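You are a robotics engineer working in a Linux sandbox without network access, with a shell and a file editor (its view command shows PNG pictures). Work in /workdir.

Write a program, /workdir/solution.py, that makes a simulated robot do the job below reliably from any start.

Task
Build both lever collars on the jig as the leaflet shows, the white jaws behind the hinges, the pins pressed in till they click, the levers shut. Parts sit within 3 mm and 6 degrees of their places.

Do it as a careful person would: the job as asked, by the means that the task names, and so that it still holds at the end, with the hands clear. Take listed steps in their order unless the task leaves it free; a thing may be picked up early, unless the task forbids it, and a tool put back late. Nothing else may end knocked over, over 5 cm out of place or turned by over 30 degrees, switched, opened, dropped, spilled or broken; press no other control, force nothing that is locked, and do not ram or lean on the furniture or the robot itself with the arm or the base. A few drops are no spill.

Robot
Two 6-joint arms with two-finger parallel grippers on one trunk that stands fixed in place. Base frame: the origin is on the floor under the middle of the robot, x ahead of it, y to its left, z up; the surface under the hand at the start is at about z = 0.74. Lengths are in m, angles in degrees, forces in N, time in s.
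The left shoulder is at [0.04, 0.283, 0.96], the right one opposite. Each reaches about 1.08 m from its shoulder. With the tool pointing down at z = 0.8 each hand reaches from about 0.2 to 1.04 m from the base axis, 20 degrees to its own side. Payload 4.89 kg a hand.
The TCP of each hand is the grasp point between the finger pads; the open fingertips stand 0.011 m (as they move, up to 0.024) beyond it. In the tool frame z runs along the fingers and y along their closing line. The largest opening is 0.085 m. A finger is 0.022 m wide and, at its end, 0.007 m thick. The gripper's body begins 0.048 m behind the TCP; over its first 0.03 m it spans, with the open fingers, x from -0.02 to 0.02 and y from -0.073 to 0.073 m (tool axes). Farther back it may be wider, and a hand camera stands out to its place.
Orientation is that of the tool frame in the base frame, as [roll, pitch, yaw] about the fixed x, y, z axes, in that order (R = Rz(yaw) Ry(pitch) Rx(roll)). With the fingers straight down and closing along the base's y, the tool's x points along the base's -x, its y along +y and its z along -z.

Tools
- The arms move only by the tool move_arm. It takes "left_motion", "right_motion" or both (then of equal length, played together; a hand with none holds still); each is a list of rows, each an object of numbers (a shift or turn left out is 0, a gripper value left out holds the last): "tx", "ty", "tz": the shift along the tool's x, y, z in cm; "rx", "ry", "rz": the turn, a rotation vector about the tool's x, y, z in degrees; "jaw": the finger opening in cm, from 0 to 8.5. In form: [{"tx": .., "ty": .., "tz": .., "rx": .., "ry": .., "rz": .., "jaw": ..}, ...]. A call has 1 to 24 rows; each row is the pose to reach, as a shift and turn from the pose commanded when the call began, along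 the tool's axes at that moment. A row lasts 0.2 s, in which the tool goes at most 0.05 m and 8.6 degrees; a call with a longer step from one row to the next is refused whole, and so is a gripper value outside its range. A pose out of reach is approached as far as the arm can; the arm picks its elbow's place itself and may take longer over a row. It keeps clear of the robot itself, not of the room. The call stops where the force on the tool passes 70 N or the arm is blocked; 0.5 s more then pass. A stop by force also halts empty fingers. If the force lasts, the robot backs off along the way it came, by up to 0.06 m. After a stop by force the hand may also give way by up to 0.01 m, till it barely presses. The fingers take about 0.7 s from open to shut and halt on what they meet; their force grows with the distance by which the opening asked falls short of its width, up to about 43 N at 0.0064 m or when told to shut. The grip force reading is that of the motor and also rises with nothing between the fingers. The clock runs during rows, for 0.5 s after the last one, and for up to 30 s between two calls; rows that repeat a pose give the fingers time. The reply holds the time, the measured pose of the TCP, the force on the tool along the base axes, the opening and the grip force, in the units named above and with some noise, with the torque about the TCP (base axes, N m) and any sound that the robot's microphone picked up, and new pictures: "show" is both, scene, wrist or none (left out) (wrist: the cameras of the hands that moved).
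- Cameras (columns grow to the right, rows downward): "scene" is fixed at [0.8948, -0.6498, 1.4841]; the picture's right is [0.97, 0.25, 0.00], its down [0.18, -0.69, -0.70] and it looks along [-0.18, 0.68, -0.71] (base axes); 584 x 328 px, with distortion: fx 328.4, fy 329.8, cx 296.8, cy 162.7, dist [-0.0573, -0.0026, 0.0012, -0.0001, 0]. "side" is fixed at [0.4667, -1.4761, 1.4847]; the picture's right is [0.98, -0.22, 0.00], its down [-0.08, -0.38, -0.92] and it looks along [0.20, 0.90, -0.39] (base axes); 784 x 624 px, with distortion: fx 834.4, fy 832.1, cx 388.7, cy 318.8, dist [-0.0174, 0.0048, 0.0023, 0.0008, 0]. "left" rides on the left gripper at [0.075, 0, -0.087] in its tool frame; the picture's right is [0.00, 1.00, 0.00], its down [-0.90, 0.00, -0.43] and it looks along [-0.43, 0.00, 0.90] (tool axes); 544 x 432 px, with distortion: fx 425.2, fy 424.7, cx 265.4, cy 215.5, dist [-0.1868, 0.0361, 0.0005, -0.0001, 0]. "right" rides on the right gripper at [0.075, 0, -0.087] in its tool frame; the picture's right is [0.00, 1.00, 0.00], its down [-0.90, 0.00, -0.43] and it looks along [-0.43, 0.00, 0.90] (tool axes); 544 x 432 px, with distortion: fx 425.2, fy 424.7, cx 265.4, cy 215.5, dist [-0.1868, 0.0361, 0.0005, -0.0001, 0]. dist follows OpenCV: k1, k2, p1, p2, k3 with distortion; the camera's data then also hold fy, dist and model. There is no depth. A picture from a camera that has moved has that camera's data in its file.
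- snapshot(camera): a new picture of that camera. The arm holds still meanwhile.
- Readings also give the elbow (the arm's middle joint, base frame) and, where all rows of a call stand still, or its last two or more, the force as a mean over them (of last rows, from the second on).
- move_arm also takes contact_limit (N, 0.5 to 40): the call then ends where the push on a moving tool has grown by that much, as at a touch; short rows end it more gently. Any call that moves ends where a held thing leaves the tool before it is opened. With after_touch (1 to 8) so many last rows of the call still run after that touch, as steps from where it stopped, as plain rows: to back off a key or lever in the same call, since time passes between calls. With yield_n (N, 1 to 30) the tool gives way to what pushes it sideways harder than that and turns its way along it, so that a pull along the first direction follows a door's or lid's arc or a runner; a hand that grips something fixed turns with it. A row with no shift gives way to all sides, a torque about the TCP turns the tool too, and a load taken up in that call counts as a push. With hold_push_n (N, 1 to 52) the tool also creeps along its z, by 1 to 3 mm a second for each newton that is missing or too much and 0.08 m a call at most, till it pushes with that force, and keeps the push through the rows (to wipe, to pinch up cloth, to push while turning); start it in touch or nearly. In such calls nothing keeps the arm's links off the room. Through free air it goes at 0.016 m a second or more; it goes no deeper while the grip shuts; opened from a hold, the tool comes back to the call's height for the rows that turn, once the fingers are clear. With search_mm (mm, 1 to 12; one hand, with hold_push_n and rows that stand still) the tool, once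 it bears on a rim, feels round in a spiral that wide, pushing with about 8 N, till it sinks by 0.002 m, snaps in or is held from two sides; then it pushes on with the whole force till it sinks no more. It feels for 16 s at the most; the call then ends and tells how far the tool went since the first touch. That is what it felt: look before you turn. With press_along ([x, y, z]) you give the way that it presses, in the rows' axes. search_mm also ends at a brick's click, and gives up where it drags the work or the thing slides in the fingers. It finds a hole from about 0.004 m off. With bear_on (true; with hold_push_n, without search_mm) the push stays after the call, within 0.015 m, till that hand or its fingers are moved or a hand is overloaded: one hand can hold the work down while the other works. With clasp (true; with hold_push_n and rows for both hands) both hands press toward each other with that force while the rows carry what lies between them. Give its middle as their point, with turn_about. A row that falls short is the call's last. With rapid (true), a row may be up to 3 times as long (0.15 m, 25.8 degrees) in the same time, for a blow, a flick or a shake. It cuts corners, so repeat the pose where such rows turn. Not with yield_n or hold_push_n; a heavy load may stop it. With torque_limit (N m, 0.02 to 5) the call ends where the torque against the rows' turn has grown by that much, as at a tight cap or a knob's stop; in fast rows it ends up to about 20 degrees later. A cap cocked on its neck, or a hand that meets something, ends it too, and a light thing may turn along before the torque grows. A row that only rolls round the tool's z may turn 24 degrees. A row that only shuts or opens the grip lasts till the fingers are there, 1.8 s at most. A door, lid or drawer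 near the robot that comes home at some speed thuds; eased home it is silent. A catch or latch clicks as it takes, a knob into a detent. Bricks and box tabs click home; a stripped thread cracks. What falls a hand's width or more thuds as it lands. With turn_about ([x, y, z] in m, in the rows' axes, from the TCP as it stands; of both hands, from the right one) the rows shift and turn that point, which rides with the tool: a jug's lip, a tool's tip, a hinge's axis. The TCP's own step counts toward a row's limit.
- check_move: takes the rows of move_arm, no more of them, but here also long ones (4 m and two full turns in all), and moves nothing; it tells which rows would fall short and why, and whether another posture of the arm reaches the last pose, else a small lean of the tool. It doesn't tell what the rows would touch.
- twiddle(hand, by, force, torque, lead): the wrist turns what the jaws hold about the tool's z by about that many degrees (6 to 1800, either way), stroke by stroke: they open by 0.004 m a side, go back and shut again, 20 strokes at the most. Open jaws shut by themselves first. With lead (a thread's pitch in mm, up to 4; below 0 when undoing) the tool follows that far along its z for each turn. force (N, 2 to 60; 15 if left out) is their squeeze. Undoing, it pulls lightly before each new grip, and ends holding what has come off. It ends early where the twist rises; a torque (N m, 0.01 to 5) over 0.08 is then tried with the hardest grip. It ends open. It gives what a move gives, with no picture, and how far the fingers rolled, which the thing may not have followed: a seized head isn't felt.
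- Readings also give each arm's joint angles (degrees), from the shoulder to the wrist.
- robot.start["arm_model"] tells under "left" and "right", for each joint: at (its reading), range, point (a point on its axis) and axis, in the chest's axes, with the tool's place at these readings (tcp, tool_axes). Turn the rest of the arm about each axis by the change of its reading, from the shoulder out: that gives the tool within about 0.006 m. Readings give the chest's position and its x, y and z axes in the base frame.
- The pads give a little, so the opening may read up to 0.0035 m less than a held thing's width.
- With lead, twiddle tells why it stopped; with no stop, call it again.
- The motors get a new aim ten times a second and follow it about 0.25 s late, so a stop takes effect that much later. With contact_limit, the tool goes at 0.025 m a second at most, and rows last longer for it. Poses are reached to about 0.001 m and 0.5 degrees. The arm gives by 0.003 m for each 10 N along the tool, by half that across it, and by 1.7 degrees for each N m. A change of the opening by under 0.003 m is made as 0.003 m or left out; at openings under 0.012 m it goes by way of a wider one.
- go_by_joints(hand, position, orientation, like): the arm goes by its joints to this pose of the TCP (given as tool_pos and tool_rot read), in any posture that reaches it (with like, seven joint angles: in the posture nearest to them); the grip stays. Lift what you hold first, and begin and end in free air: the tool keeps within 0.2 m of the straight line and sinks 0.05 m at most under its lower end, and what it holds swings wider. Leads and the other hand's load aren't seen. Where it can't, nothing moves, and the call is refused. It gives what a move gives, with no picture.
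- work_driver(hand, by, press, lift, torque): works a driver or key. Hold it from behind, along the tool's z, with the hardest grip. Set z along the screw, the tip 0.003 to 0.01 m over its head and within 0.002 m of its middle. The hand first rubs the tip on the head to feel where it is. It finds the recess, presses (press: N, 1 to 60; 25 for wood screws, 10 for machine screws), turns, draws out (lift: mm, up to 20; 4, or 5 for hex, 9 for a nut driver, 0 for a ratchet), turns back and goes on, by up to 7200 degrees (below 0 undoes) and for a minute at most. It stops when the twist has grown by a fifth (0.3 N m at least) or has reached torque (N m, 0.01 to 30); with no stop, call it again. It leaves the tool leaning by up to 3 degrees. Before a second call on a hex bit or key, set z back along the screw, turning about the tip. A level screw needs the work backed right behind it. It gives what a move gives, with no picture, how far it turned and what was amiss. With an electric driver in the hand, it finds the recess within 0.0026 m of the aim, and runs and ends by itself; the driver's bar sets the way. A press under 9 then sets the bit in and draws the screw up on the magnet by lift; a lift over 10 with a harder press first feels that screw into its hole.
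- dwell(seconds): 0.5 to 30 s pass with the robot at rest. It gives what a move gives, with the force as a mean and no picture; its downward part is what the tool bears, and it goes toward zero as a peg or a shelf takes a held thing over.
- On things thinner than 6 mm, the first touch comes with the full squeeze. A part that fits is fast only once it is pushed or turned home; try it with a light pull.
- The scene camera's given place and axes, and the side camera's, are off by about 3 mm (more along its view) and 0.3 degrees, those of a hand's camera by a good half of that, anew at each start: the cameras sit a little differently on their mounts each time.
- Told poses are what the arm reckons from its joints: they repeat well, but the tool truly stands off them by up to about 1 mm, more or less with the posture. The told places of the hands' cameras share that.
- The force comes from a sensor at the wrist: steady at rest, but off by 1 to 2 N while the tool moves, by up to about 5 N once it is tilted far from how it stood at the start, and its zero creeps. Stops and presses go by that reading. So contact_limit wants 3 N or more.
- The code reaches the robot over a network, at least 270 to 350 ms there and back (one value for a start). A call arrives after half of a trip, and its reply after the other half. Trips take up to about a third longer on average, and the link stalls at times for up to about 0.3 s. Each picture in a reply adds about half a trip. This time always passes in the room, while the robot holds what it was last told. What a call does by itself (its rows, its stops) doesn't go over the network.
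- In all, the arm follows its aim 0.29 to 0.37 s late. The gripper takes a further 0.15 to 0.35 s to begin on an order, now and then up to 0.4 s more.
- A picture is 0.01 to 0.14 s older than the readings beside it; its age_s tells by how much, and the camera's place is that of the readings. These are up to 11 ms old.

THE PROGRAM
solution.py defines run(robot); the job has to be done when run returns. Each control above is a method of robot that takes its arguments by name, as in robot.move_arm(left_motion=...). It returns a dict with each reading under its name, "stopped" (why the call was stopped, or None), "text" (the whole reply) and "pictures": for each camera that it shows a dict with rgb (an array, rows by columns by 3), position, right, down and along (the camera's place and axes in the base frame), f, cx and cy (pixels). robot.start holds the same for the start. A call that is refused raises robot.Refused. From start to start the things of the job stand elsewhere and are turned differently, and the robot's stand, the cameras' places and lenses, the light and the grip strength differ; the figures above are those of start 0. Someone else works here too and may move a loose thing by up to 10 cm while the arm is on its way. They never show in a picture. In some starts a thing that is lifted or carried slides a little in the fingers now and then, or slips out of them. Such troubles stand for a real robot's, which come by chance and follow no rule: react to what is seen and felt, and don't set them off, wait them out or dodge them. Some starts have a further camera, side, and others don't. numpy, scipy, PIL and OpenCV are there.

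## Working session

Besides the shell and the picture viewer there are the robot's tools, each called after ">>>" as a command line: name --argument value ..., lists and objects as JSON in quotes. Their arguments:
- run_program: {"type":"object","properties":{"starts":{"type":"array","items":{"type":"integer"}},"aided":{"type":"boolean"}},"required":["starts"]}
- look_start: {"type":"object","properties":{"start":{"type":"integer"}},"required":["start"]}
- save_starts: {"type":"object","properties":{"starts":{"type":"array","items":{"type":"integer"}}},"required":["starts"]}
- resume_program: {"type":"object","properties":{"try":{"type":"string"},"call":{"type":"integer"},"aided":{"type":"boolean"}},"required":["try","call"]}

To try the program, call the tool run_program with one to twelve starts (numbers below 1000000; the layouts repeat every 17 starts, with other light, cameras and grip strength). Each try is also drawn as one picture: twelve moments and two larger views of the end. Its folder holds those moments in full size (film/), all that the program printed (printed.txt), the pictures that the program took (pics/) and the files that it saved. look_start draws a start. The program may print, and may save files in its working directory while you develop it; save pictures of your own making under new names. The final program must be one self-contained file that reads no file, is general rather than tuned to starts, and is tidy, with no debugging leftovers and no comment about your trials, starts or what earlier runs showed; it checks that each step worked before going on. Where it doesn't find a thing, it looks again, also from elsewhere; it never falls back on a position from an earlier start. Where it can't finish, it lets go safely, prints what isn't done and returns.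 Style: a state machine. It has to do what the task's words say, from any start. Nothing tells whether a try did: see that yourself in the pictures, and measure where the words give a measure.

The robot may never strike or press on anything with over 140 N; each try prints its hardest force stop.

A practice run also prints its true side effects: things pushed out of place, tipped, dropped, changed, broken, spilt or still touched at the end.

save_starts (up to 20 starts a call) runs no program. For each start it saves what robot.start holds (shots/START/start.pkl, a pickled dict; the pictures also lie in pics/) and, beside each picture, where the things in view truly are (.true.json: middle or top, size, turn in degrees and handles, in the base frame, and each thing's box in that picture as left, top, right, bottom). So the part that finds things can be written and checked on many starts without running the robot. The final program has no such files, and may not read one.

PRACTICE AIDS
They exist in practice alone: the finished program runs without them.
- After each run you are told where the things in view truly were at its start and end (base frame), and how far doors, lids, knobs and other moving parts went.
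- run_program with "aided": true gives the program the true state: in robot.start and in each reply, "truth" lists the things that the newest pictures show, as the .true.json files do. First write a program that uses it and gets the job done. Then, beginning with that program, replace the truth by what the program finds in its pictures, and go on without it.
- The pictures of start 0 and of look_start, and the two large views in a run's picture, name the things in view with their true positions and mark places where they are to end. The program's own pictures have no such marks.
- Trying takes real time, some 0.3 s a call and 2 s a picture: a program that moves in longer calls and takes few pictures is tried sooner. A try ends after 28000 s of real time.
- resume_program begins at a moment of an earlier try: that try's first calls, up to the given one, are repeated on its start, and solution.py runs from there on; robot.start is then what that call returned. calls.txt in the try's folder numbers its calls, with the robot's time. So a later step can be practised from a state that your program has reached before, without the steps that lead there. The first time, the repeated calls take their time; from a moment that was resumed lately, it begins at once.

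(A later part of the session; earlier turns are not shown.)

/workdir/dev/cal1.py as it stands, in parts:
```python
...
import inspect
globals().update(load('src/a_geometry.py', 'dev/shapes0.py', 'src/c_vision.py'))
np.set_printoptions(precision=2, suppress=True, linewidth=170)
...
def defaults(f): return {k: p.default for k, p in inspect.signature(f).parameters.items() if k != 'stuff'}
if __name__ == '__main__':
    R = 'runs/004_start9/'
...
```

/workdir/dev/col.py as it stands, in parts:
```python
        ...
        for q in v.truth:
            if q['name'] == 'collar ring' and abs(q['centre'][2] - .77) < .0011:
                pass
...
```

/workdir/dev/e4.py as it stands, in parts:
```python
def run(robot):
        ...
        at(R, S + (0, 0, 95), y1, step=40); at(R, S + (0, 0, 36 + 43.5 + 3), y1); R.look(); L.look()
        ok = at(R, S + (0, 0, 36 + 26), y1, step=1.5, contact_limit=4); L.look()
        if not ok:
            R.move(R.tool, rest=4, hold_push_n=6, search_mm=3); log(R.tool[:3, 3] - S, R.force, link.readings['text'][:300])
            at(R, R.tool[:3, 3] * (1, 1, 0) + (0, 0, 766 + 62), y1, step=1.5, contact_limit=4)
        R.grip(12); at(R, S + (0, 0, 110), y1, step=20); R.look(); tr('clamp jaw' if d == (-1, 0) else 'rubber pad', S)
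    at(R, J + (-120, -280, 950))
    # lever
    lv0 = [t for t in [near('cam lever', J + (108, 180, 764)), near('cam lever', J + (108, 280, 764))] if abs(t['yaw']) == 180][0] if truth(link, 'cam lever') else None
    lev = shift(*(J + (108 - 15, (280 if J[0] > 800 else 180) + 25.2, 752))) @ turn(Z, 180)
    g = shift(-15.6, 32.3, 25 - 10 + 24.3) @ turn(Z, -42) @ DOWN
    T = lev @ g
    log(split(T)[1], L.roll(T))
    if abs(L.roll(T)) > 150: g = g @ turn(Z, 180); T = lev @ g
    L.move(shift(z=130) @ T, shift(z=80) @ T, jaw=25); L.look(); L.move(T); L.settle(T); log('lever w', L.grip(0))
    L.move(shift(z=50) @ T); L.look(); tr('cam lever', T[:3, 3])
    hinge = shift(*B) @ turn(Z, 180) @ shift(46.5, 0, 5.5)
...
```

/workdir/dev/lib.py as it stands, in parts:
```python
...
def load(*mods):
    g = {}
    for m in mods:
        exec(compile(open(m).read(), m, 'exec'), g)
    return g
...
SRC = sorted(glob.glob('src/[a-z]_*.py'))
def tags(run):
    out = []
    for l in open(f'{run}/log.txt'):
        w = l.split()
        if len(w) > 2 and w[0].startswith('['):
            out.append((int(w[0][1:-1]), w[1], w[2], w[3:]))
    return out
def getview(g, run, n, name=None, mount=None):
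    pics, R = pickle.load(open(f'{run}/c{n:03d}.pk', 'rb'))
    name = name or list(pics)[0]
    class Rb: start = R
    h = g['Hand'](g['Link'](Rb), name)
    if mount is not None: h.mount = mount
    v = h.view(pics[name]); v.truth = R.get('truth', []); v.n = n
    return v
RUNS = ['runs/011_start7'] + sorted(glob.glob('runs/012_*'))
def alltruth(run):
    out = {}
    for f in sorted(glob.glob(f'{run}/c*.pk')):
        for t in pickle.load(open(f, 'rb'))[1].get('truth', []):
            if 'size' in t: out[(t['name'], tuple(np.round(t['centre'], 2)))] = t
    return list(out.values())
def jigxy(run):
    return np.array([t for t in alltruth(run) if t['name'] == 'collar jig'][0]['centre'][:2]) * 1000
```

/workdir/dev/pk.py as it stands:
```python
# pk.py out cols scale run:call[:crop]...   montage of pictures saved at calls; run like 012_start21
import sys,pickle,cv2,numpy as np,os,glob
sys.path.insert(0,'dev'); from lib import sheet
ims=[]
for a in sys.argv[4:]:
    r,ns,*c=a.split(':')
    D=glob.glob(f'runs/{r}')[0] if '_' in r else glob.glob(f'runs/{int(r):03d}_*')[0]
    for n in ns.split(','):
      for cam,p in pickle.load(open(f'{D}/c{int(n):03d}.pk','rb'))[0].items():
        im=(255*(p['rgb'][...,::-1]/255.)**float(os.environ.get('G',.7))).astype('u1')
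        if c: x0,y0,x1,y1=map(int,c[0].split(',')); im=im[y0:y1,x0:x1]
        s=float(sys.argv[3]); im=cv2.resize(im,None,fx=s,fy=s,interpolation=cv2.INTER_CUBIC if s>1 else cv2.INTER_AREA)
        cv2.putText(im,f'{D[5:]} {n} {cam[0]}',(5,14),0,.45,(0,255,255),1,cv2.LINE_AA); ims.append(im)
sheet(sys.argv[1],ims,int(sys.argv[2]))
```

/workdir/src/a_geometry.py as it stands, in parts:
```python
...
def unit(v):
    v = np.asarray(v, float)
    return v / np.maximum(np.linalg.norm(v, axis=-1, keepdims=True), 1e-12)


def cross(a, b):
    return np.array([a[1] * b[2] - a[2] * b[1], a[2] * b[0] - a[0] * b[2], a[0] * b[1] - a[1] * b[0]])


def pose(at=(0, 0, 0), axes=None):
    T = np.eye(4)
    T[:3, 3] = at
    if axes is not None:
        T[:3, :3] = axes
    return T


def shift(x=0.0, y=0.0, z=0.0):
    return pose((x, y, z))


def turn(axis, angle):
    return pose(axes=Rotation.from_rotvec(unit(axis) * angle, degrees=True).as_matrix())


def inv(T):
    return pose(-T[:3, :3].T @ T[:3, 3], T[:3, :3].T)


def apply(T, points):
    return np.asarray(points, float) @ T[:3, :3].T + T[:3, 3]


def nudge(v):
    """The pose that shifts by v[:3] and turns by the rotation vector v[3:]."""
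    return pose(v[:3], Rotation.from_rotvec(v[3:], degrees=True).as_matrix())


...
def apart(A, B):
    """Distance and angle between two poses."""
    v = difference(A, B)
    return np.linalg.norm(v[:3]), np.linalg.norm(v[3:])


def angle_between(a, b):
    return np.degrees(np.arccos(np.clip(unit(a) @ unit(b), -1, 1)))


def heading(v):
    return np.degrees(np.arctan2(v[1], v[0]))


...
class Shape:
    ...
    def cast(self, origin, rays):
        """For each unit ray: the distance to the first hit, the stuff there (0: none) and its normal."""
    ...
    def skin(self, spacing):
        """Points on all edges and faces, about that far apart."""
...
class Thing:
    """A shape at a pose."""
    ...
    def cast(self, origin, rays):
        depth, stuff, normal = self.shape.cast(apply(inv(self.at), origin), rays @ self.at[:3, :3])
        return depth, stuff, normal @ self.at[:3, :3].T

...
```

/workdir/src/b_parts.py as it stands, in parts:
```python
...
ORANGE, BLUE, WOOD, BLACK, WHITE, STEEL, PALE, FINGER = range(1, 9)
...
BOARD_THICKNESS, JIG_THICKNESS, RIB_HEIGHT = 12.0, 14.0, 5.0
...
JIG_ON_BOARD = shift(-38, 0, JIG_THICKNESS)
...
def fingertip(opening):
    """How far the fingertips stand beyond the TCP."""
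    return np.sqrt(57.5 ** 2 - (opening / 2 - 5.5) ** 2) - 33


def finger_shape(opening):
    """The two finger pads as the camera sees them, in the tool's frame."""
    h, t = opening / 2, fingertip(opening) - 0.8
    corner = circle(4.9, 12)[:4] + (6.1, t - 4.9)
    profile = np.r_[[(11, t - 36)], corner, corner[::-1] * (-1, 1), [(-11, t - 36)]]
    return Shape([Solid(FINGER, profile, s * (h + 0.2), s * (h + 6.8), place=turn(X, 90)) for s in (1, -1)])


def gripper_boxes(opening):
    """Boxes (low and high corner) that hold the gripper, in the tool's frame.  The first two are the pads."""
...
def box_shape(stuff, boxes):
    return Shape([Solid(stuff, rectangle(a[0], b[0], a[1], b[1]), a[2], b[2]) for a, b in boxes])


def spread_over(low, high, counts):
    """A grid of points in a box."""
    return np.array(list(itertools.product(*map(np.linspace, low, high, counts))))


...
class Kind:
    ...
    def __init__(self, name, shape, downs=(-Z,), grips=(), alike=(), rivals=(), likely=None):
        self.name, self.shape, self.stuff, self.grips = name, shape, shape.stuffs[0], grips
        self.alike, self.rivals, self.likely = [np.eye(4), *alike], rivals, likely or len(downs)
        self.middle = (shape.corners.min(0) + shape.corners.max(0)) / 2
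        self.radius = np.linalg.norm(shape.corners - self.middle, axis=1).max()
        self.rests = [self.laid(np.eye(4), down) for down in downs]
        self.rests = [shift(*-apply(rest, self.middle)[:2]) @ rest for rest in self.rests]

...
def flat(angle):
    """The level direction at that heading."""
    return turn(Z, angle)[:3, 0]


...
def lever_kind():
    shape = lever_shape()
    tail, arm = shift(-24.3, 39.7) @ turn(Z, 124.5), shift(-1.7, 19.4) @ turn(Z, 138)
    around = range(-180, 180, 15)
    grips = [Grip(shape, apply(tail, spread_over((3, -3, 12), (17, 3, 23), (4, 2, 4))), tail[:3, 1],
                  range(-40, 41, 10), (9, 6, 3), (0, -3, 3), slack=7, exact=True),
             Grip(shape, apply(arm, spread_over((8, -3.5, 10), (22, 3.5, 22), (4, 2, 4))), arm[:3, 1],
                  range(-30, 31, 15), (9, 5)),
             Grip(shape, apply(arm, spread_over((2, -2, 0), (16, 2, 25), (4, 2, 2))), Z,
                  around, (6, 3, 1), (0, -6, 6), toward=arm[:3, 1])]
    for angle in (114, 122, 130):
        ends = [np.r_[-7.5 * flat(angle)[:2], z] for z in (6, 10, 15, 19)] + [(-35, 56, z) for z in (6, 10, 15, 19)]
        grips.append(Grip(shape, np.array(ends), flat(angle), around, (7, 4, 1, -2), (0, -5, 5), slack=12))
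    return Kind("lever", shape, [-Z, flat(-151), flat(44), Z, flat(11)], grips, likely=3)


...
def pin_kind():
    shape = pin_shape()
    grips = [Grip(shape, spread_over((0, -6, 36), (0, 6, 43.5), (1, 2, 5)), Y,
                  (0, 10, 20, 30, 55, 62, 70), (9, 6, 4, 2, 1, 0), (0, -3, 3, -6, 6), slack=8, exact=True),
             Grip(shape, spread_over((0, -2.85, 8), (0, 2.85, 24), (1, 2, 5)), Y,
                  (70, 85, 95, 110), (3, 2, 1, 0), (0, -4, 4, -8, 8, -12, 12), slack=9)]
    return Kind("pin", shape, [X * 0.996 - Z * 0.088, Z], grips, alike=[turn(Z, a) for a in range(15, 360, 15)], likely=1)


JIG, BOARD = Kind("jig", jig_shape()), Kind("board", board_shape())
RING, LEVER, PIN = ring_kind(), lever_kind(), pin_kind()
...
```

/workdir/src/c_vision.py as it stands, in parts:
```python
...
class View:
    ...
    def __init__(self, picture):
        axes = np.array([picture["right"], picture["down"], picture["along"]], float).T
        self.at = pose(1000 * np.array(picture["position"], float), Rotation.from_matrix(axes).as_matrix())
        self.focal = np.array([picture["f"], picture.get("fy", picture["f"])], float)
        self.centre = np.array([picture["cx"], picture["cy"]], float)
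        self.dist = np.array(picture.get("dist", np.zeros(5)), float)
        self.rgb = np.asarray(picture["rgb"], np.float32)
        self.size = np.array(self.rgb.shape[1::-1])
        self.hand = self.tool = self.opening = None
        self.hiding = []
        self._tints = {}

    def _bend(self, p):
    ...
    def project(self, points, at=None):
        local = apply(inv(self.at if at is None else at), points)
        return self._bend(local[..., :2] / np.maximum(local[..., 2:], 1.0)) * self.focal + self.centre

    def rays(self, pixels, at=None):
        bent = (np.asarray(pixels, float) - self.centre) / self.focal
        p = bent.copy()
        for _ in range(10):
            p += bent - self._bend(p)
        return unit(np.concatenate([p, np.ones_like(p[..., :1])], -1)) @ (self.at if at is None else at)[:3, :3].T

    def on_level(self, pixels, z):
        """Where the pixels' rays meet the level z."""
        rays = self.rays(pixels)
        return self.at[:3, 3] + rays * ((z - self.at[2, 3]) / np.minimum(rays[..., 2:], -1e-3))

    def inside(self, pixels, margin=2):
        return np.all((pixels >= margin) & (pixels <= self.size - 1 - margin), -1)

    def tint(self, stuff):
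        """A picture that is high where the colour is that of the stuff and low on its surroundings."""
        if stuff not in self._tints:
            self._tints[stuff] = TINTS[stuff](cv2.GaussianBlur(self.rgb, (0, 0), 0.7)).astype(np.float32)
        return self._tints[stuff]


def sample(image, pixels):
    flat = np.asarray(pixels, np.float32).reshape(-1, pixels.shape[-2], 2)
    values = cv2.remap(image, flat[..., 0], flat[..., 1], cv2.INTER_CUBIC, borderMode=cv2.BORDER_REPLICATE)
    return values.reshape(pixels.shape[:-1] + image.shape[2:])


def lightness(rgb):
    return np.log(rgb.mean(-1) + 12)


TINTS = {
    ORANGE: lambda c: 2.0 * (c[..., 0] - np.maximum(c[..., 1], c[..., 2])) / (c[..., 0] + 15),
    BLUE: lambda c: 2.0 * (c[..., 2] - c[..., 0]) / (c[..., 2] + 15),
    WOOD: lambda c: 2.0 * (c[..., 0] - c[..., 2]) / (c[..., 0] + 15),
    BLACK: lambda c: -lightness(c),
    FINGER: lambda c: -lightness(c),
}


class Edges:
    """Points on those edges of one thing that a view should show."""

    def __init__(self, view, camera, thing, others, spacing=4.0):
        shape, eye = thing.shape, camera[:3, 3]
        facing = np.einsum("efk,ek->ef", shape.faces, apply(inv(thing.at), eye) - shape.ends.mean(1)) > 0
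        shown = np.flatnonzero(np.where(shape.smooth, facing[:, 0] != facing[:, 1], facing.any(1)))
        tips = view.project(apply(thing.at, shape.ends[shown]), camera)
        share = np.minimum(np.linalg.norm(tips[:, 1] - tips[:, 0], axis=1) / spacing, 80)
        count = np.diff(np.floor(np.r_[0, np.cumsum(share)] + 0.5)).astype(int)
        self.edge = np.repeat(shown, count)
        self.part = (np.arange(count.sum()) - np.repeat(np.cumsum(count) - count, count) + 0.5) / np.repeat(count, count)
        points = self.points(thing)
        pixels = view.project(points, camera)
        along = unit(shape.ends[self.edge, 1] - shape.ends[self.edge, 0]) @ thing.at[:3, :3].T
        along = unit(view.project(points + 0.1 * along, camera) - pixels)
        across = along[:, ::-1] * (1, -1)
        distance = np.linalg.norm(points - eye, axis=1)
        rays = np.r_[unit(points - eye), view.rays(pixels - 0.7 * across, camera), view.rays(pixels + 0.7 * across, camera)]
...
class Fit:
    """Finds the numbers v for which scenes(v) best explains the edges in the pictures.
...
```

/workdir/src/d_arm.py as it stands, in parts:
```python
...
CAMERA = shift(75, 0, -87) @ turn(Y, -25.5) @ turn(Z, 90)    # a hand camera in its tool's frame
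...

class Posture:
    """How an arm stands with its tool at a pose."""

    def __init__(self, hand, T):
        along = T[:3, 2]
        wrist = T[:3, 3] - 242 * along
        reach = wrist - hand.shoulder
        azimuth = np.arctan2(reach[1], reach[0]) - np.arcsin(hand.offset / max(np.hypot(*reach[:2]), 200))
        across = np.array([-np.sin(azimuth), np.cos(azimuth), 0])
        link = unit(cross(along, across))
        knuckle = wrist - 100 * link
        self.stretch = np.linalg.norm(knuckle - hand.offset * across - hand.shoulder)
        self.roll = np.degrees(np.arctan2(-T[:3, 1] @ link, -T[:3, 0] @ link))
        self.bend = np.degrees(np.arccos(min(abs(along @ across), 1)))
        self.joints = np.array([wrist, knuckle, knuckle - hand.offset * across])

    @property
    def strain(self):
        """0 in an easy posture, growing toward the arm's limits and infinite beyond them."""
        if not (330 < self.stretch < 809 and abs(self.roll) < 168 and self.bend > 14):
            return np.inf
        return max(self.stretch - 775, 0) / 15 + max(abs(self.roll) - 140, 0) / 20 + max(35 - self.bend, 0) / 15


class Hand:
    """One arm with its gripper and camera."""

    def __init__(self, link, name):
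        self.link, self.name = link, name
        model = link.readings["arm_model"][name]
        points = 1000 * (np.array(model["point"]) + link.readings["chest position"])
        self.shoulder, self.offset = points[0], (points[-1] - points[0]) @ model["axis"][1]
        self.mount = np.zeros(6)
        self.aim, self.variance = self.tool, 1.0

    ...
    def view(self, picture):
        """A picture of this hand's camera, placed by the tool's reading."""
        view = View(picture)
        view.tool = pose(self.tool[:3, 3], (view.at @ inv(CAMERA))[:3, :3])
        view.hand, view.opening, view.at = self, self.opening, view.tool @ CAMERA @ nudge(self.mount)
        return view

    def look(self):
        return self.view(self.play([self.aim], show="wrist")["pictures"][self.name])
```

```bash
cd /workdir && python - <<'EOF'
s = open('src/b_parts.py').read()
s = s.replace("[-Z, flat(-151), flat(44), Z, flat(11)], grips, likely=3", "[-Z, flat(-152), flat(44.5), Z], grips, likely=3")
s = s.replace("[X * 0.996 - Z * 0.088, Z]", "[(0.995, 0, -0.096), Z]")
s = s.replace("        self.middle = (shape.corners.min(0)", "        self.downs, self.skin = unit(downs), shape.skin(4.0)\n        self.middle = (shape.corners.min(0)")
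s = s.replace("for down in downs]\n        self.rests", "for down in self.downs]\n        self.rests")
open('src/b_parts.py', 'w').write(s)
s = open('src/c_vision.py').read()
s = s.replace('''        self.hand = self.tool = self.opening = None
        self.hiding = []
        self._tints = {}
''', '''        self.tool, self.opening, self.hiding, self._tints = None, None, [], {}
        colours = self.rgb[::4, ::4].reshape(-1, 3)
        light = colours.mean(1)
        grey = ((np.ptp(colours, axis=1) < 0.25 * light) & (light > np.percentile(light, 30))
                & (2 * colours[:, 1] - colours[:, 0] - colours[:, 2] < 0.1 * light))
        white = np.median(colours[grey], 0) if grey.mean() > 0.02 else np.full(3, 160.0)
        self.balanced = cv2.GaussianBlur(self.rgb, (0, 0), 0.8) / white * (white.mean() / np.clip(white.mean(), 120, 200))
''')
s = s.replace('''        return self._tints[stuff]

''', '''        return self._tints[stuff]

    def likeness(self, stuff):
        """A picture that is 1 where the colour could be that of the stuff and 0 where it can't."""
        red, green, blue = np.moveaxis(self.balanced, -1, 0)
        light, most = self.balanced.mean(-1), self.balanced.max(-1) + 0.1
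        if stuff == ORANGE:
            return ramp((red - green) / most, 0.23, 0.33)
        if stuff == BLUE:
            return ramp((blue - red) / most, 0.2, 0.3) * ramp((blue - green) / most, 0.08, 0.16)
        plain = ramp((red - blue) / most, 0.3, 0.2)
        if stuff == BLACK:
            return plain * ramp(light, 0.5, 0.33)
        return plain * ramp(light, *((0.3, 0.45) if stuff == WHITE else (0.1, 0.2)))

    def cover(self, things, stuffs=None):
        """A picture that is 1 where these things' solids of these stuffs lie."""
        mask = np.zeros(self.rgb.shape[:2], np.uint8)
        for thing in things:
            for solid in thing.shape.solids:
                if stuffs is None or solid.stuff in stuffs:
                    points = apply(thing.at, np.r_[solid.corners, solid.corners[solid.edges].mean(1)])
                    if ((points - self.at[:3, 3]) @ self.at[:3, 2]).min() > 5:
                        hull = cv2.convexHull(np.round(self.project(points) * 4).astype(np.int32))
                        cv2.fillConvexPoly(mask, hull, 1, shift=2)
        return mask

    def wireframe(self, things):
        """A picture that is 1 on all edges of these things."""
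        mask = np.zeros(self.rgb.shape[:2], np.uint8)
        for thing in things:
            lines = apply(thing.at, np.linspace(thing.shape.ends[:, 0], thing.shape.ends[:, 1], 12, axis=1))
            cv2.polylines(mask, list(np.round(self.project(lines)).astype(np.int32)), False, 1)
        return mask


def ramp(value, zero, one):
    return np.clip((value - zero) / (one - zero), 0, 1).astype(np.float32)

''')
open('src/c_vision.py', 'w').write(s)
s = open('src/d_arm.py').read()
a = s.index("class Posture:"); b = s.index("class Hand:")
s = s[:a] + '''class Posture:
    """How an arm stands with its tool at a pose, or at each of many."""

    def __init__(self, hand, T):
        along = T[..., :3, 2]
        wrist = T[..., :3, 3] - 242 * along
        x, y, _ = np.moveaxis(wrist - hand.shoulder, -1, 0)
        azimuth = np.arctan2(y, x) - np.arcsin(hand.offset / np.maximum(np.hypot(x, y), 200))
        across = np.stack([-np.sin(azimuth), np.cos(azimuth), 0 * azimuth], -1)
        link = unit(np.cross(along, across))
        knuckle = wrist - 100 * link
        self.joints = np.stack([wrist, knuckle, knuckle - hand.offset * across], -2)
        self.roll = np.degrees(np.arctan2(-np.sum(T[..., :3, 1] * link, -1), -np.sum(T[..., :3, 0] * link, -1)))
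        stretch = np.linalg.norm(self.joints[..., 2, :] - hand.shoulder, axis=-1)
        bend = np.degrees(np.arccos(np.minimum(np.abs(np.sum(along * across, -1)), 1)))
        beyond = -np.sign(hand.shoulder[1]) * np.minimum(wrist[..., 1], T[..., 1, 3], where=hand.shoulder[1] > 0,
                                                         out=np.array(np.maximum(wrist[..., 1], T[..., 1, 3])))
        possible = (330 < stretch) & (stretch < 809) & (np.abs(self.roll) < 168) & (bend > 14) & (beyond < 300)
        effort = (np.maximum(stretch - 775, 0) / 15 + np.maximum(np.abs(self.roll) - 140, 0) / 20
                  + np.maximum(35 - bend, 0) / 15 + np.maximum(beyond - 120, 0) / 50)
        self.strain = np.where(possible, effort, np.inf)    # 0 in an easy posture, infinite beyond the arm's limits


''' + s[b:]
s = s.replace('''        beyond = -np.sign(hand.shoulder[1]) * np.minimum(wrist[..., 1], T[..., 1, 3], where=hand.shoulder[1] > 0,
                                                         out=np.array(np.maximum(wrist[..., 1], T[..., 1, 3])))
''', '''        beyond = np.maximum(-hand.side * wrist[..., 1], -hand.side * T[..., 1, 3])
''')
s = s.replace("        self.link, self.name = link, name\n", "        self.link, self.name, self.side = link, name, 1 if name == \"left\" else -1\n")
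s = s.replace("        view.hand, view.opening, view.at = self, self.opening, view.tool @ CAMERA @ nudge(self.mount)\n",
"        view.opening, view.at = self.opening, view.tool @ CAMERA @ nudge(self.mount)\n        view.hiding = [Thing(box_shape(FINGER, gripper_boxes(view.opening)[:8]), view.tool)]\n")
open('src/d_arm.py', 'w').write(s)
EOF
cat > src/e_world.py <<'EOF'


# ----------------------------------------------------------------------------
# What is known of the work place.
# ----------------------------------------------------------------------------

class Part(Thing):
    """A thing of the job.  One that is fitted or held rides on its `base`."""

    def __init__(self, kind, at, known=True):
        self.kind, self.base, self.known, self.views = kind, None, known, []
        super().__init__(kind.shape, at)

    @property
    def at(self):
        return self.local if self.base is None else self.base.at @ self.local

    @at.setter
    def at(self, at):
        self.local = at if self.base is None else inv(self.base.at) @ at

    @property
    def middle(self):
        return apply(self.at, self.kind.middle)

    def ride(self, base):
        at, self.base = self.at, base
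        self.at, self.views = at, []


class World:
    """The board, the jig and the parts."""

    def __init__(self, jig):
        self.jig, self.board, self.parts = Part(JIG, jig), Part(BOARD, jig @ inv(JIG_ON_BOARD)), []

    @property
    def table(self):
        return self.board.at[2, 3] - BOARD_THICKNESS

    def things(self, *but):
        return [p for p in [self.board, self.jig] + self.parts if p.known and p not in but]

    def level(self, points):
        """The height of the table, the board or the jig under each point."""
        heights = np.full(len(points), self.table)
        for plate in (self.board, self.jig):
            within = np.abs(apply(inv(plate.at), points)[:, :2]) < plate.shape.solids[0].corners.max(0)[:2]
            heights[within.all(1) & plate.known] = plate.at[2, 3]
        return heights

    def in_work_area(self, point):
        x, y, _ = apply(inv(self.board.at), point)
        return -240 < x < 175 and abs(y) < 520


class Relief:
    """The heights of all that stands about, on a grid of 1 mm."""

    def __init__(self, world, *but):
        centre = world.board.at[:2, 3]
        self.corner, self._grown = centre - (500, 750), {}
        self.heights = np.full((900, 1500), world.table, np.float32)
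        self.heights[665:] = world.table + 60 + 0.6 * np.arange(235)[:, None]    # the leaflet's stand and the tray
        self.heights[:, 1310:] = world.table + 900                              # the wall
        solids = [apply(thing.at, solid.corners) for thing in world.things(*but) for solid in thing.shape.solids]
        for corners in sorted(solids, key=lambda c: c[:, 2].max()):
            hull = cv2.convexHull(np.round((corners[:, 1::-1] - self.corner[::-1]) * 16).astype(np.int32))
            cv2.fillConvexPoly(self.heights, hull, float(corners[:, 2].max()), shift=4)

    def rise(self, points, margin=0):
        """How far the points must be raised to pass over all that is within the margin of them."""
        if margin not in self._grown:
            form = cv2.MORPH_ELLIPSE if margin < 12 else cv2.MORPH_RECT
            self._grown[margin] = cv2.dilate(self.heights, cv2.getStructuringElement(form, (2 * margin + 1,) * 2))
        i, j = (np.clip(points[..., k] - (self.corner[k] - 0.5), 0, n - 1).astype(np.int32)
                for k, n in enumerate(self.heights.shape))
        return (self._grown[margin][i, j] - points[..., 2]).max(-1)


def carried(poses, points):
    """The points at each of many poses."""
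    poses = np.asarray(poses, np.float32)
    return np.asarray(points, np.float32) @ poses[..., :3, :3].swapaxes(-1, -2) + poses[..., None, :3, 3]
EOF
cat > src/f_find.py <<'EOF'


# ----------------------------------------------------------------------------
# Finding the parts in the pictures.
# ----------------------------------------------------------------------------

FREE, UPRIGHT = np.array([5, 5, 5, 7, 7, 10.0]), np.array([4, 4, 0.3, 0.05, 0.05, 8.0])


def moved(kind, at, v):
    """The pose after a shift v[:3] and a turn v[3:] about the part's middle, both along the base axes."""
    middle = apply(at, kind.middle)
    return pose(middle) @ nudge(v) @ pose(-middle) @ at


class Sighting:
    """A part's shape fitted to the views from a guess.  `belief` tells how well it agrees with them (0 to 1)."""

    def __init__(self, kind, guess, views, others, spread, reaches=(8, 5, 3, 2)):
        middle = apply(guess, kind.middle)
        near = [t for t in others if t.kind in (BOARD, JIG) or np.linalg.norm(t.middle - middle) < kind.radius + 110]
        self.kind, self.at, self.belief = kind, guess, 0.0
        self.views = [view for view in views if view.inside(view.project(middle), -10)]
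        if not self.views:
            return
        self.fit = Fit(lambda v: [(view, view.at, [Thing(kind.shape, moved(kind, guess, v))], near + view.hiding)
                                  for view in self.views], spread, reaches)
        self.at = moved(kind, guess, self.fit.v)
        self.edges = self.fit.agree[self.fit.outline].sum() / max(self.fit.outline.sum(), 12)
        likeness = np.concatenate([colours_on(Thing(kind.shape, self.at), view, near) for view in self.views])
        self.colour = likeness.sum() / max(len(likeness), 8)
        self.belief = self.edges * self.colour ** 2


def colours_on(thing, view, others):
    """For pixels that should show the thing: how like its stuff they look."""
    pixels = view.project(apply(thing.at, thing.shape.corners))
    grid = spread_over(pixels.min(0), pixels.max(0), (22, 22))
    grid = grid[view.inside(grid)]
    _, stuff, _, which = cast([thing] + others + view.hiding, view.at[:3, 3], view.rays(grid))
    x, y = np.round(grid[(which == 0) & (stuff == thing.shape.stuffs[0])]).astype(int).T
    return view.likeness(thing.shape.stuffs[0])[y, x]


def rested(world, kind, at):
    """The pose at rest on a level top that is close to this pose, if there is one."""
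    down = max(kind.downs, key=lambda d: -(at[:3, :3] @ d)[2])
    points = apply(at, kind.skin)
    levels = world.level(points)
    laid = kind.laid(at, down, levels.max())
    distance, angle = np.linalg.norm(apply(laid, kind.middle) - apply(at, kind.middle)), apart(laid, at)[1]
    return laid if distance < 3.5 and angle < 9 and np.mean(levels == levels.max()) > 0.5 else None


def squared(kind, at):
    """A pin's pose with its y level; it looks the same however it is turned about its axis."""
    if kind is not PIN or abs(at[2, 2]) > 0.999:
        return at
    y = unit(cross(at[:3, 2], -Z))
    return pose(at[:3, 3], np.c_[cross(y, at[:3, 2]), y, at[:3, 2]])


def settle(world, kind, guess, views, others):
    """Fits a part in any pose, tries the poses that look alike, and prefers rest on a level top."""
    best = Sighting(kind, guess, views, others, FREE)
    if best.belief > 0.15:
        rivals = [Sighting(kind, best.at @ rival, views, others, FREE, (4, 2)) for rival in kind.rivals]
        best = max([best] + rivals, key=lambda s: s.belief)
        laid = rested(world, kind, squared(kind, best.at))
        if laid is not None:
            level = Sighting(kind, laid, views, others, UPRIGHT, (4, 2.5, 2))
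            best = level if level.belief > best.belief - 0.05 else best
    best.at = squared(kind, best.at)
    return best


class Clues:
    """The edges in a view that could belong to a kind of part and that the known things don't explain."""

    def __init__(self, view, kind, known, distance):
        self.view, self.power = view, 2 if kind.stuff in (WHITE, STEEL) else 1
        self.scale = view.focal[0] / distance
        covered = view.cover(known + view.hiding, (ORANGE, BLACK, WHITE, FINGER))
        if self.power == 2:
            free = 1 - cv2.dilate(covered | view.wireframe(known), np.ones((7, 7), np.uint8))
            slope = gradient(lightness(view.rgb), 0.9)
            field = (slope / (np.abs(slope) + 1e-6)) ** 2 * np.tanh(np.abs(slope) / 0.025) * free
            self.field = ndimage.gaussian_filter(field, 0.7 * self.scale)
        else:
            blur = max(1.2, kind.radius / 18 * self.scale)
            self.field = -gradient(view.likeness(kind.stuff) * (1 - cv2.dilate(covered, np.ones((5, 5), np.uint8))), blur)
            self.field *= 2.5 * blur
        self.field[[0, -1]] = self.field[:, [0, -1]] = 0

    def peaks(self, kind):
        """Pixels about which there are many such edges, and how many."""
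        crowd = cv2.GaussianBlur(np.abs(self.field) ** 2, (0, 0), 0.5 * kind.radius * self.scale)
        y, x = np.nonzero((crowd == ndimage.maximum_filter(crowd, int(kind.radius * self.scale))) & (crowd > 0.015))
        return np.c_[x, y], crowd[y, x]

    def votes(self, thing, middle, shifts):
        """How well the thing's outline meets the edges, for each shift of it."""
        edges = Edges(self.view, self.view.at, thing, [], max(3.0, thing.shape.radii.max() * self.scale / 4))
        across = (edges.across[edges.outline] @ (1, -1j)) ** self.power
        offsets = self.view.project(middle + shifts) - self.view.project(middle)
        x, y = np.moveaxis(np.clip(edges.pixels[edges.outline] + offsets[:, None] + 0.5, 0, self.view.size - 1).astype(int), -1, 0)
        return ((self.field[y, x] * across).real - 0.15).sum(1) / self.scale


def gradient(image, blur):
    """The slope of a picture as complex numbers."""
    dy, dx = np.gradient(cv2.GaussianBlur(image.astype(np.float32), (0, 0), blur))
    return dx + 1j * dy


def guesses(world, kind, clues, spot, rests, count):
    """The most promising poses of a part near a spot."""
    reach = 0.6 * kind.radius + 12
    levels = world.level(spot + spread_over((-1, -1, 0), (1, 1, 0), (5, 5, 1)) * (reach + kind.radius / 2))
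    side = int(2 * reach / (kind.radius / 14)) + 1
    shifts = spread_over((-reach, -reach, 0), (reach, reach, np.ptp(levels)), (side, side, int(np.ptp(levels) / 5) + 1))
    found = []
    for rest, yaw in itertools.product(rests, range(0, 360, 10)):
        at = shift(spot[0], spot[1], levels.min()) @ turn(Z, yaw) @ rest
        votes = sum(c.votes(Thing(kind.shape, at), apply(at, kind.middle), shifts) for c in clues)
        found.append((votes.max(), pose(shifts[votes.argmax()]) @ at))
    chosen = []
    for votes, at in sorted(found, key=lambda f: -f[0]):
        if votes > 0 and all(apart(at, other)[1] > 25 for other in chosen):
            chosen.append(at)
    return chosen[:count]


def search(world, kind, views, around, radius, spots=6):
    """The best sighting of a part of this kind, other than the known ones, within the radius of a point."""
    known = world.things()
    clues = [Clues(view, kind, known, np.linalg.norm(view.at[:3, 3] - around)) for view in views]
    seeds = []
    for c in clues:
        pixels, crowds = c.peaks(kind)
        seeds += zip(crowds, c.view.on_level(pixels, world.board.at[2, 3] + 0.3 * kind.radius))
    tried, best = [], None
    for _, spot in sorted(seeds, key=lambda s: -s[0]):
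        if (len(tried) == spots or np.linalg.norm((spot - around)[:2]) > radius or not world.in_work_area(spot)
                or any(np.linalg.norm(spot - other) < 0.6 * kind.radius + 5 for other in tried)):
            continue
        tried.append(spot)
        seeing = [c for c in clues if c.view.inside(c.view.project(spot), -10)]
        for rests in (kind.rests[:kind.likely], kind.rests[kind.likely:]):
            for guess in guesses(world, kind, seeing, spot, rests, 3):
                sighting = settle(world, kind, guess, views, known)
                if best is None or sighting.belief > best.belief:
                    best = sighting
            if best is not None and best.belief > 0.6:
                return best
    return best
EOF
cat > dev/t2.py <<'EOF'
import sys; sys.path.insert(0,'dev')
from lib import *
g = load(*SRC[:6]); globals().update(g)
np.set_printoptions(precision=1, suppress=True, linewidth=200)
def calibrate(views, J0):
    def scenes(x):
        J = J0 @ nudge(np.r_[x[6:9], 0, 0, x[9]])
        S = [(v, v.at @ nudge(x[:6]), [Thing(JIG.shape, J)], v.hiding) for v in views]
        return S + [(v, v.at @ nudge(x[:6]), [Thing(f, v.tool)], [b]) for v, f, b in F]
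    w = np.mean([v.opening for v in views])
    h, t = w / 2, fingertip(w)
    B = box_shape(FINGER, [np.sort(np.array(b) * (1, s, 1), 0) for b in [((-11, h + 7, t - 40), (13, h + 20, t - 11)), ((-20, h - 3, t - 60), (20, h + 31, t - 36))] for s in (1, -1)])
    F = [(v, finger_shape(w), Thing(B, v.tool)) for v in views]
    return Fit(scenes, [1.8, 1.8, 3, .2, .2, .2, 3, 3, .5, 1], reaches=(10, 6, 3, 2))
def prepared(run):
    T = tags(run); J0 = shift(*jigxy(run), 766); V = {}
    for hand in ('left', 'right'):
        f = calibrate([getview(g, run, n) for n, t, h, _ in T if t == 'jig' and h == hand], J0)
        if __name__ == '__main__': print(run, hand, np.round(f.v * 10), round(f.score, 2))
        for n, t, h, _ in T:
            if h == hand and t in ('survey', 'pins', 'jig'): V.setdefault((t, h), []).append(getview(g, run, n, mount=f.v[:6]))
    return World(J0), V
def report(s, name, TR):
    m = apply(s.at, s.kind.middle)
    t = min([t for t in TR if t['name'] == name], key=lambda t: np.linalg.norm(np.array(t['centre']) * 1000 - m))
    print(f'   {s.kind.name} belief {s.belief:.2f} e {s.edges:.2f} c {s.colour:.2f} views {len(s.views)} off', m - np.array(t['centre']) * 1000, 'tilt', round(angle_between(s.at[:3, 2], Z)), t['tilt'], 'yaw', round(heading(s.at[:3, 0])), t['yaw'])
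if __name__ == '__main__':
  ims = []
  for run in RUNS[int(sys.argv[1]):int(sys.argv[2])]:
    W, V = prepared(run); TR = alltruth(run)
    for kind, name in ((RING, 'collar ring'), (LEVER, 'cam lever')):
        for k in range(3):
            t = time.time(); s = search(W, kind, V['survey', 'left'], W.jig.at[:3, 3] + (30, 300, 0), 300)
            if s is None: print('   none', round(time.time() - t, 1)); break
            print(round(time.time() - t, 1), end=''); report(s, name, TR)
            if s.belief > 0.4: W.parts.append(Part(kind, s.at))
EOF
python dev/t2.py 0 2
```

```text
runs/011_start7 left [ 4. 10. -4. -2.  1.  1. -0. -4.  1.  0.] 0.77
runs/011_start7 right [ -7.  14. -11.   0.   2.  -0.  -0.  -1.   6.  -1.] 0.77
4.2   ring belief 0.79 e 0.87 c 0.95 views 4 off [-0.4  0.2  1.3] tilt 0 0 yaw 3 3.0
3.5   ring belief 0.79 e 0.88 c 0.94 views 3 off [-0.4 -0.5  1.5] tilt 0 0 yaw -180 180.0
   none 0.1
1.4   lever belief 0.79 e 0.90 c 0.93 views 4 off [ 0.3 -0.2  1.1] tilt 0 0 yaw 180 180.0
3.7   lever belief 0.82 e 0.82 c 1.00 views 4 off [-0.4  0.2  1.9] tilt 92 94 yaw -62 -64.0
2.2   lever belief 0.92 e 0.92 c 1.00 views 1 off [-258.4   26.2   -1. ] tilt 101 94 yaw -100 -64.0
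runs/012_start18 left [-12.  10.  11.  -2.  -0.  -0. -11. -10.  -7.  -0.] 0.77
runs/012_start18 right [ 11. -13. -17.  -3.   2.  -0.  -2.  -0.   3.  -0.] 0.76
3.1   ring belief 0.77 e 0.84 c 0.95 views 3 off [-0.8 -1.1  1. ] tilt 0 0 yaw -103 -103.0
2.8   ring belief 0.82 e 0.87 c 0.97 views 3 off [-1.2 -0.4  1.1] tilt 0 0 yaw -140 -140.0
   none 0.1
5.1   lever belief 0.79 e 0.92 c 0.93 views 4 off [-1.  -0.6  0.8] tilt 0 0 yaw 180 180.0
11.6   lever belief 0.23 e 0.33 c 0.84 views 4 off [  3.2  -2.8 -11. ] tilt 113 23 yaw -128 -42.0
11.8   lever belief 0.23 e 0.33 c 0.84 views 4 off [  3.2  -2.8 -11. ] tilt 113 23 yaw -128 -42.0
```

```bash
cd /workdir && python dev/pk.py v/a.png 3 0.8 012_start18:3,5,9 011_start7:3,5,7
```

```text
(no output)
```

View /workdir/v/a.png

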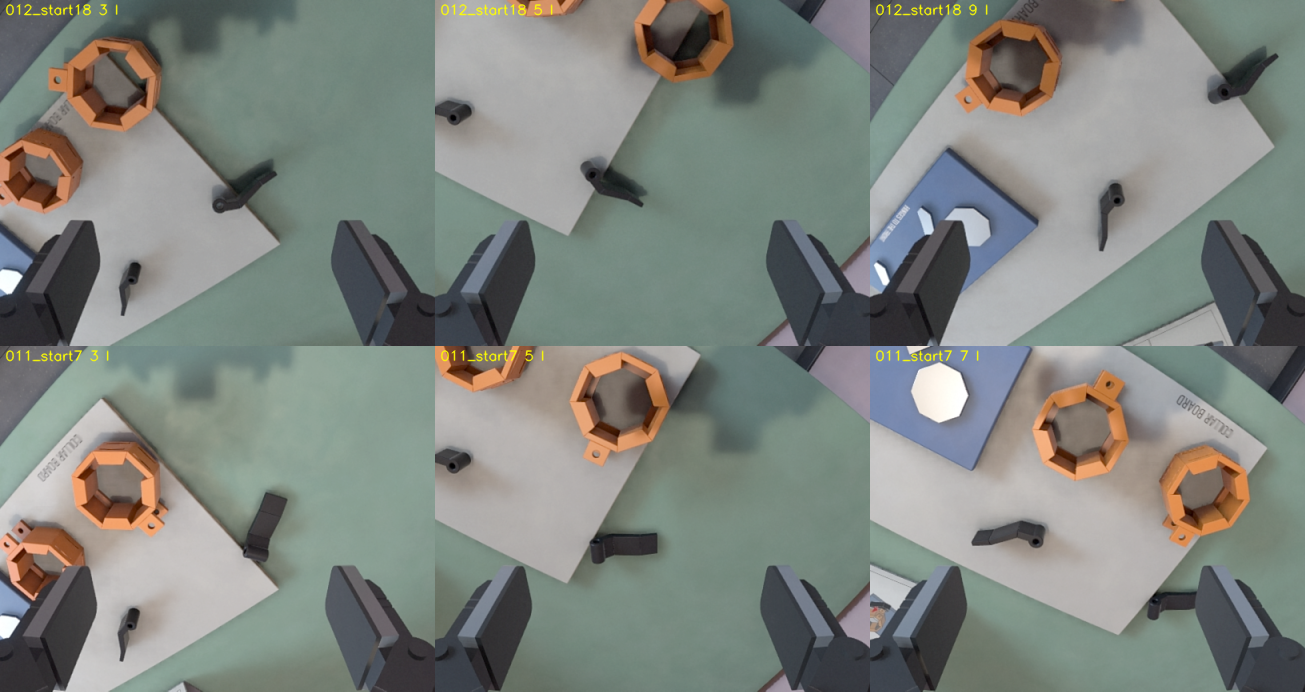

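```bash
cd /workdir && python - <<'EOF'
s = open('src/f_find.py').read()
a = s.index("def guesses("); b = s.index("def search(")
s = s[:a] + '''def guesses(world, kind, clues, spot, rests):
    """The most promising poses of a part near a spot: at rest on a level top, or tilted from there."""
    def best_shifted(at):
        votes = sum(c.votes(Thing(kind.shape, at), apply(at, kind.middle), shifts) for c in clues)
        return votes.max(), pose(shifts[votes.argmax()]) @ at

    def distinct(found, count):
        chosen = []
        for votes, at in sorted(found, key=lambda f: -f[0]):
            if votes > 0 and all(apart(at, other)[1] > 25 for _, other in chosen):
                chosen.append((votes, at))
        return chosen[:count]

    reach, step = 0.6 * kind.radius + 12, kind.radius / 14
    levels = world.level(spot + spread_over((-1, -1, 0), (1, 1, 0), (5, 5, 1)) * (reach + kind.radius / 2))
    shifts = spread_over((-reach, -reach, 0), (reach, reach, np.ptp(levels)),
                         (int(2 * reach / step) + 1,) * 2 + (int(np.ptp(levels) / 5) + 1,))
    found = []
    for rest in rests:
        found += distinct([best_shifted(shift(*spot[:2], levels.min()) @ turn(Z, yaw) @ rest)
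                           for yaw in range(0, 360, 10)], 3)
    shifts = spread_over((-2 * step,) * 3, (2 * step,) * 3, (7, 7, 5))
    turns = np.c_[np.zeros((6, 3)), np.r_[np.eye(3), -np.eye(3)]]
    climbed = []
    for votes, at in distinct(found, 6):
        for angle in (14, 14, 14, 7, 7):
            votes, at = max([(votes + 1, at)] + [best_shifted(moved(kind, at, v * angle)) for v in turns], key=lambda f: f[0])
        climbed.append((votes, at))
    return [at for _, at in distinct(climbed, 3)]


''' + s[b:]
s = s.replace("guesses(world, kind, seeing, spot, rests, 3)", "guesses(world, kind, seeing, spot, rests)")
s = s.replace('''        likeness = np.concatenate([colours_on(Thing(kind.shape, self.at), view, near) for view in self.views])
        self.colour = likeness.sum() / max(len(likeness), 8)
''', '''        shares, likenesses = zip(*[colours_on(Thing(kind.shape, self.at), view, near) for view in self.views])
        likenesses = np.concatenate(likenesses)
        self.shown, self.colour = sum(shares), likenesses.sum() / max(len(likenesses), 8)
''')
s = s.replace("self.kind, self.at, self.belief = kind, guess, 0.0", "self.kind, self.at, self.belief, self.shown = kind, guess, 0.0, 0.0")
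a = s.index("def colours_on("); b = s.index("def rested(")
s = s[:a] + '''def colours_on(thing, view, others):
    """The share of a thing that a view should show, and how like its stuff the pixels there look."""
    pixels = view.project(apply(thing.at, thing.shape.corners))
    grid = spread_over(pixels.min(0), pixels.max(0), (22, 22))
    grid = grid[thing.cast(view.at[:3, 3], view.rays(grid))[1] == thing.shape.stuffs[0]]
    shown = view.inside(grid) & (cast([thing] + others + view.hiding, view.at[:3, 3], view.rays(grid))[3] == 0)
    x, y = np.round(grid[shown]).astype(int).T
    return shown.sum() / max(len(grid), 1), view.likeness(thing.shape.stuffs[0])[y, x]


''' + s[b:]
s = s.replace("                if best is None or sighting.belief > best.belief:", "                if sighting.shown > 0.9 and (best is None or sighting.belief > best.belief):")
open('src/f_find.py', 'w').write(s)
EOF
(python dev/t2.py 0 4 > v/o1.txt 2>&1 & python dev/t2.py 4 8 > v/o2.txt 2>&1; wait); cat v/o1.txt v/o2.txt | grep -v "right \[" | grep -v "none 0"
```

```text
runs/011_start7 left [ 4. 10. -4. -2.  1.  1. -0. -4.  1.  0.] 0.77
5.4   ring belief 0.79 e 0.87 c 0.95 views 4 off [-0.4  0.2  1.3] tilt 0 0 yaw 3 3.0
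4.8   ring belief 0.79 e 0.88 c 0.94 views 3 off [-0.4 -0.5  1.5] tilt 0 0 yaw -180 180.0
2.5   lever belief 0.79 e 0.90 c 0.93 views 4 off [ 0.3 -0.2  1.1] tilt 0 0 yaw 180 180.0
5.4   lever belief 0.82 e 0.82 c 1.00 views 4 off [-0.4  0.2  1.9] tilt 92 94 yaw -62 -64.0
12.0   lever belief 0.22 e 0.54 c 0.64 views 2 off [-285.8  -50.7   -9. ] tilt 116 94 yaw 158 -64.0
runs/012_start18 left [-12.  10.  11.  -2.  -0.  -0. -11. -10.  -7.  -0.] 0.77
4.3   ring belief 0.77 e 0.84 c 0.95 views 3 off [-0.8 -1.1  1. ] tilt 0 0 yaw -103 -103.0
3.9   ring belief 0.82 e 0.87 c 0.97 views 3 off [-1.2 -0.4  1.1] tilt 0 0 yaw -140 -140.0
9.2   lever belief 0.79 e 0.92 c 0.93 views 4 off [-1.  -0.6  0.8] tilt 0 0 yaw 180 180.0
24.5   lever belief 0.23 e 0.37 c 0.80 views 4 off [-2.6 -0.6  1.8] tilt 60 23 yaw 134 -42.0
26.2   lever belief 0.23 e 0.37 c 0.80 views 4 off [-2.6 -0.6  1.8] tilt 60 23 yaw 134 -42.0
runs/012_start21 left [  2.  12. -35.  -1.   1.  -0.  -3.  -6.  -2.   0.] 0.78
6.8   ring belief 0.83 e 0.89 c 0.97 views 4 off [ 0.4 -0.6  0.7] tilt 0 0 yaw 123 123.0
5.3   ring belief 0.89 e 0.92 c 0.98 views 3 off [-0.3 -0.9  0.9] tilt 15 15 yaw 139 138.0
9.6   lever belief 0.86 e 0.90 c 0.98 views 4 off [0.2 0.  0.6] tilt 0 0 yaw 155 155.0
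13.2   lever belief 0.68 e 0.84 c 0.90 views 4 off [ 0.6 -0.9  0.7] tilt 0 0 yaw 13 13.0
24.0   lever belief 0.11 e 0.26 c 0.65 views 3 off [-146.8   25.4  -20.9] tilt 96 0 yaw -14 155.0
runs/012_start27 left [  6.   7.   3.  -0.  -1.   0. -10. -10.  -7.  -1.] 0.78
5.9   ring belief 0.80 e 0.90 c 0.95 views 3 off [-1.  -0.9  0.2] tilt 0 0 yaw -180 180.0
5.0   ring belief 0.83 e 0.88 c 0.98 views 3 off [-0.6 -0.8  0.6] tilt 11 12 yaw 98 98.0
12.3   lever belief 0.81 e 0.94 c 0.93 views 4 off [-0.9 -0.8  0.7] tilt 0 0 yaw -115 -115.0
25.8   lever belief 0.58 e 0.60 c 0.98 views 4 off [-2.  -0.3  1.5] tilt 103 90 yaw 67 84.0
22.6   lever belief 0.23 e 0.56 c 0.64 views 2 off [-247.6  -60.4  -27.8] tilt 104 90 yaw 59 84.0
runs/012_start28 left [-16.   8. -58.  -3.  -1.  -0.  -1.  -3.  -3.  -0.] 0.77
4.8   ring belief 0.73 e 0.85 c 0.92 views 3 off [-0.4 -0.4  1.4] tilt 0 0 yaw 180 180.0
4.0   ring belief 0.81 e 0.88 c 0.96 views 3 off [ 0.  -0.3  1.3] tilt 12 11 yaw -164 -164.0
3.0   lever belief 0.70 e 0.85 c 0.90 views 4 off [ 0.2 -0.1  0.9] tilt 0 0 yaw 180 180.0
3.2   lever belief 0.67 e 0.81 c 0.91 views 4 off [ 0.6 -0.1  1.1] tilt 0 0 yaw 75 75.0
15.6   lever belief 0.29 e 0.54 c 0.73 views 2 off [-264.5   -5.8  -28.4] tilt 104 0 yaw 61 75.0
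runs/012_start30 left [ 11.  23. -17.   0.  -1.  -1.  -0.  -0.  -7.   0.] 0.77
4.2   ring belief 0.64 e 0.69 c 0.96 views 3 off [-0.7 -0.3  0.4] tilt 0 0 yaw 172 172.0
3.9   ring belief 0.76 e 0.79 c 0.98 views 3 off [ 0.3 -0.4  0.8] tilt 13 12 yaw 50 50.0
6.0   lever belief 0.64 e 0.76 c 0.92 views 4 off [ 0.5 -0.6  0.4] tilt 0 0 yaw 150 149.0
23.7   lever belief 0.42 e 0.51 c 0.90 views 4 off [-0.2 -2.7  4. ] tilt 124 90 yaw -111 87.0
25.8   lever belief 0.23 e 0.61 c 0.61 views 2 off [-269.5  110.3   -2.5] tilt 104 0 yaw 64 149.0
runs/012_start31 left [ 5.  1.  4.  3. -2. -0.  3.  2. -1. -1.] 0.67
5.6   ring belief 0.67 e 0.73 c 0.96 views 3 off [-0.2  0.5  0.2] tilt 0 0 yaw 87 87.0
6.9   ring belief 0.67 e 0.72 c 0.97 views 4 off [-0.  -0.2 -0.2] tilt 0 0 yaw 179 179.0
3.3   lever belief 0.71 e 0.81 c 0.93 views 4 off [-0.5 -0.4  1.7] tilt 3 0 yaw -18 -19.0
9.0   lever belief 0.70 e 0.71 c 0.99 views 4 off [ 0.4  0.4 -0.6] tilt 90 90 yaw 179 179.0
18.6   lever belief 0.18 e 0.61 c 0.54 views 2 off [-249.9  -84.6   19.6] tilt 105 90 yaw -107 179.0
runs/012_start33 left [  5.  19. -46.  -1.   2.  -1.   3.   3.   0.   0.] 0.79
6.2   ring belief 0.83 e 0.91 c 0.95 views 3 off [-0.5  0.4  0.8] tilt 0 0 yaw -180 180.0
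4.9   ring belief 0.88 e 0.93 c 0.98 views 3 off [-0.4  1.1  0.7] tilt 12 12 yaw -63 -63.0
3.5   lever belief 0.77 e 0.88 c 0.94 views 4 off [0.  0.8 1. ] tilt 0 0 yaw 83 83.0
2.6   lever belief 0.79 e 0.93 c 0.92 views 3 off [0.  0.7 0.7] tilt 0 0 yaw 15 14.0
21.2   lever belief 0.35 e 0.55 c 0.80 views 2 off [-261.5   64.2  -25.9] tilt 104 0 yaw -98 83.0
```

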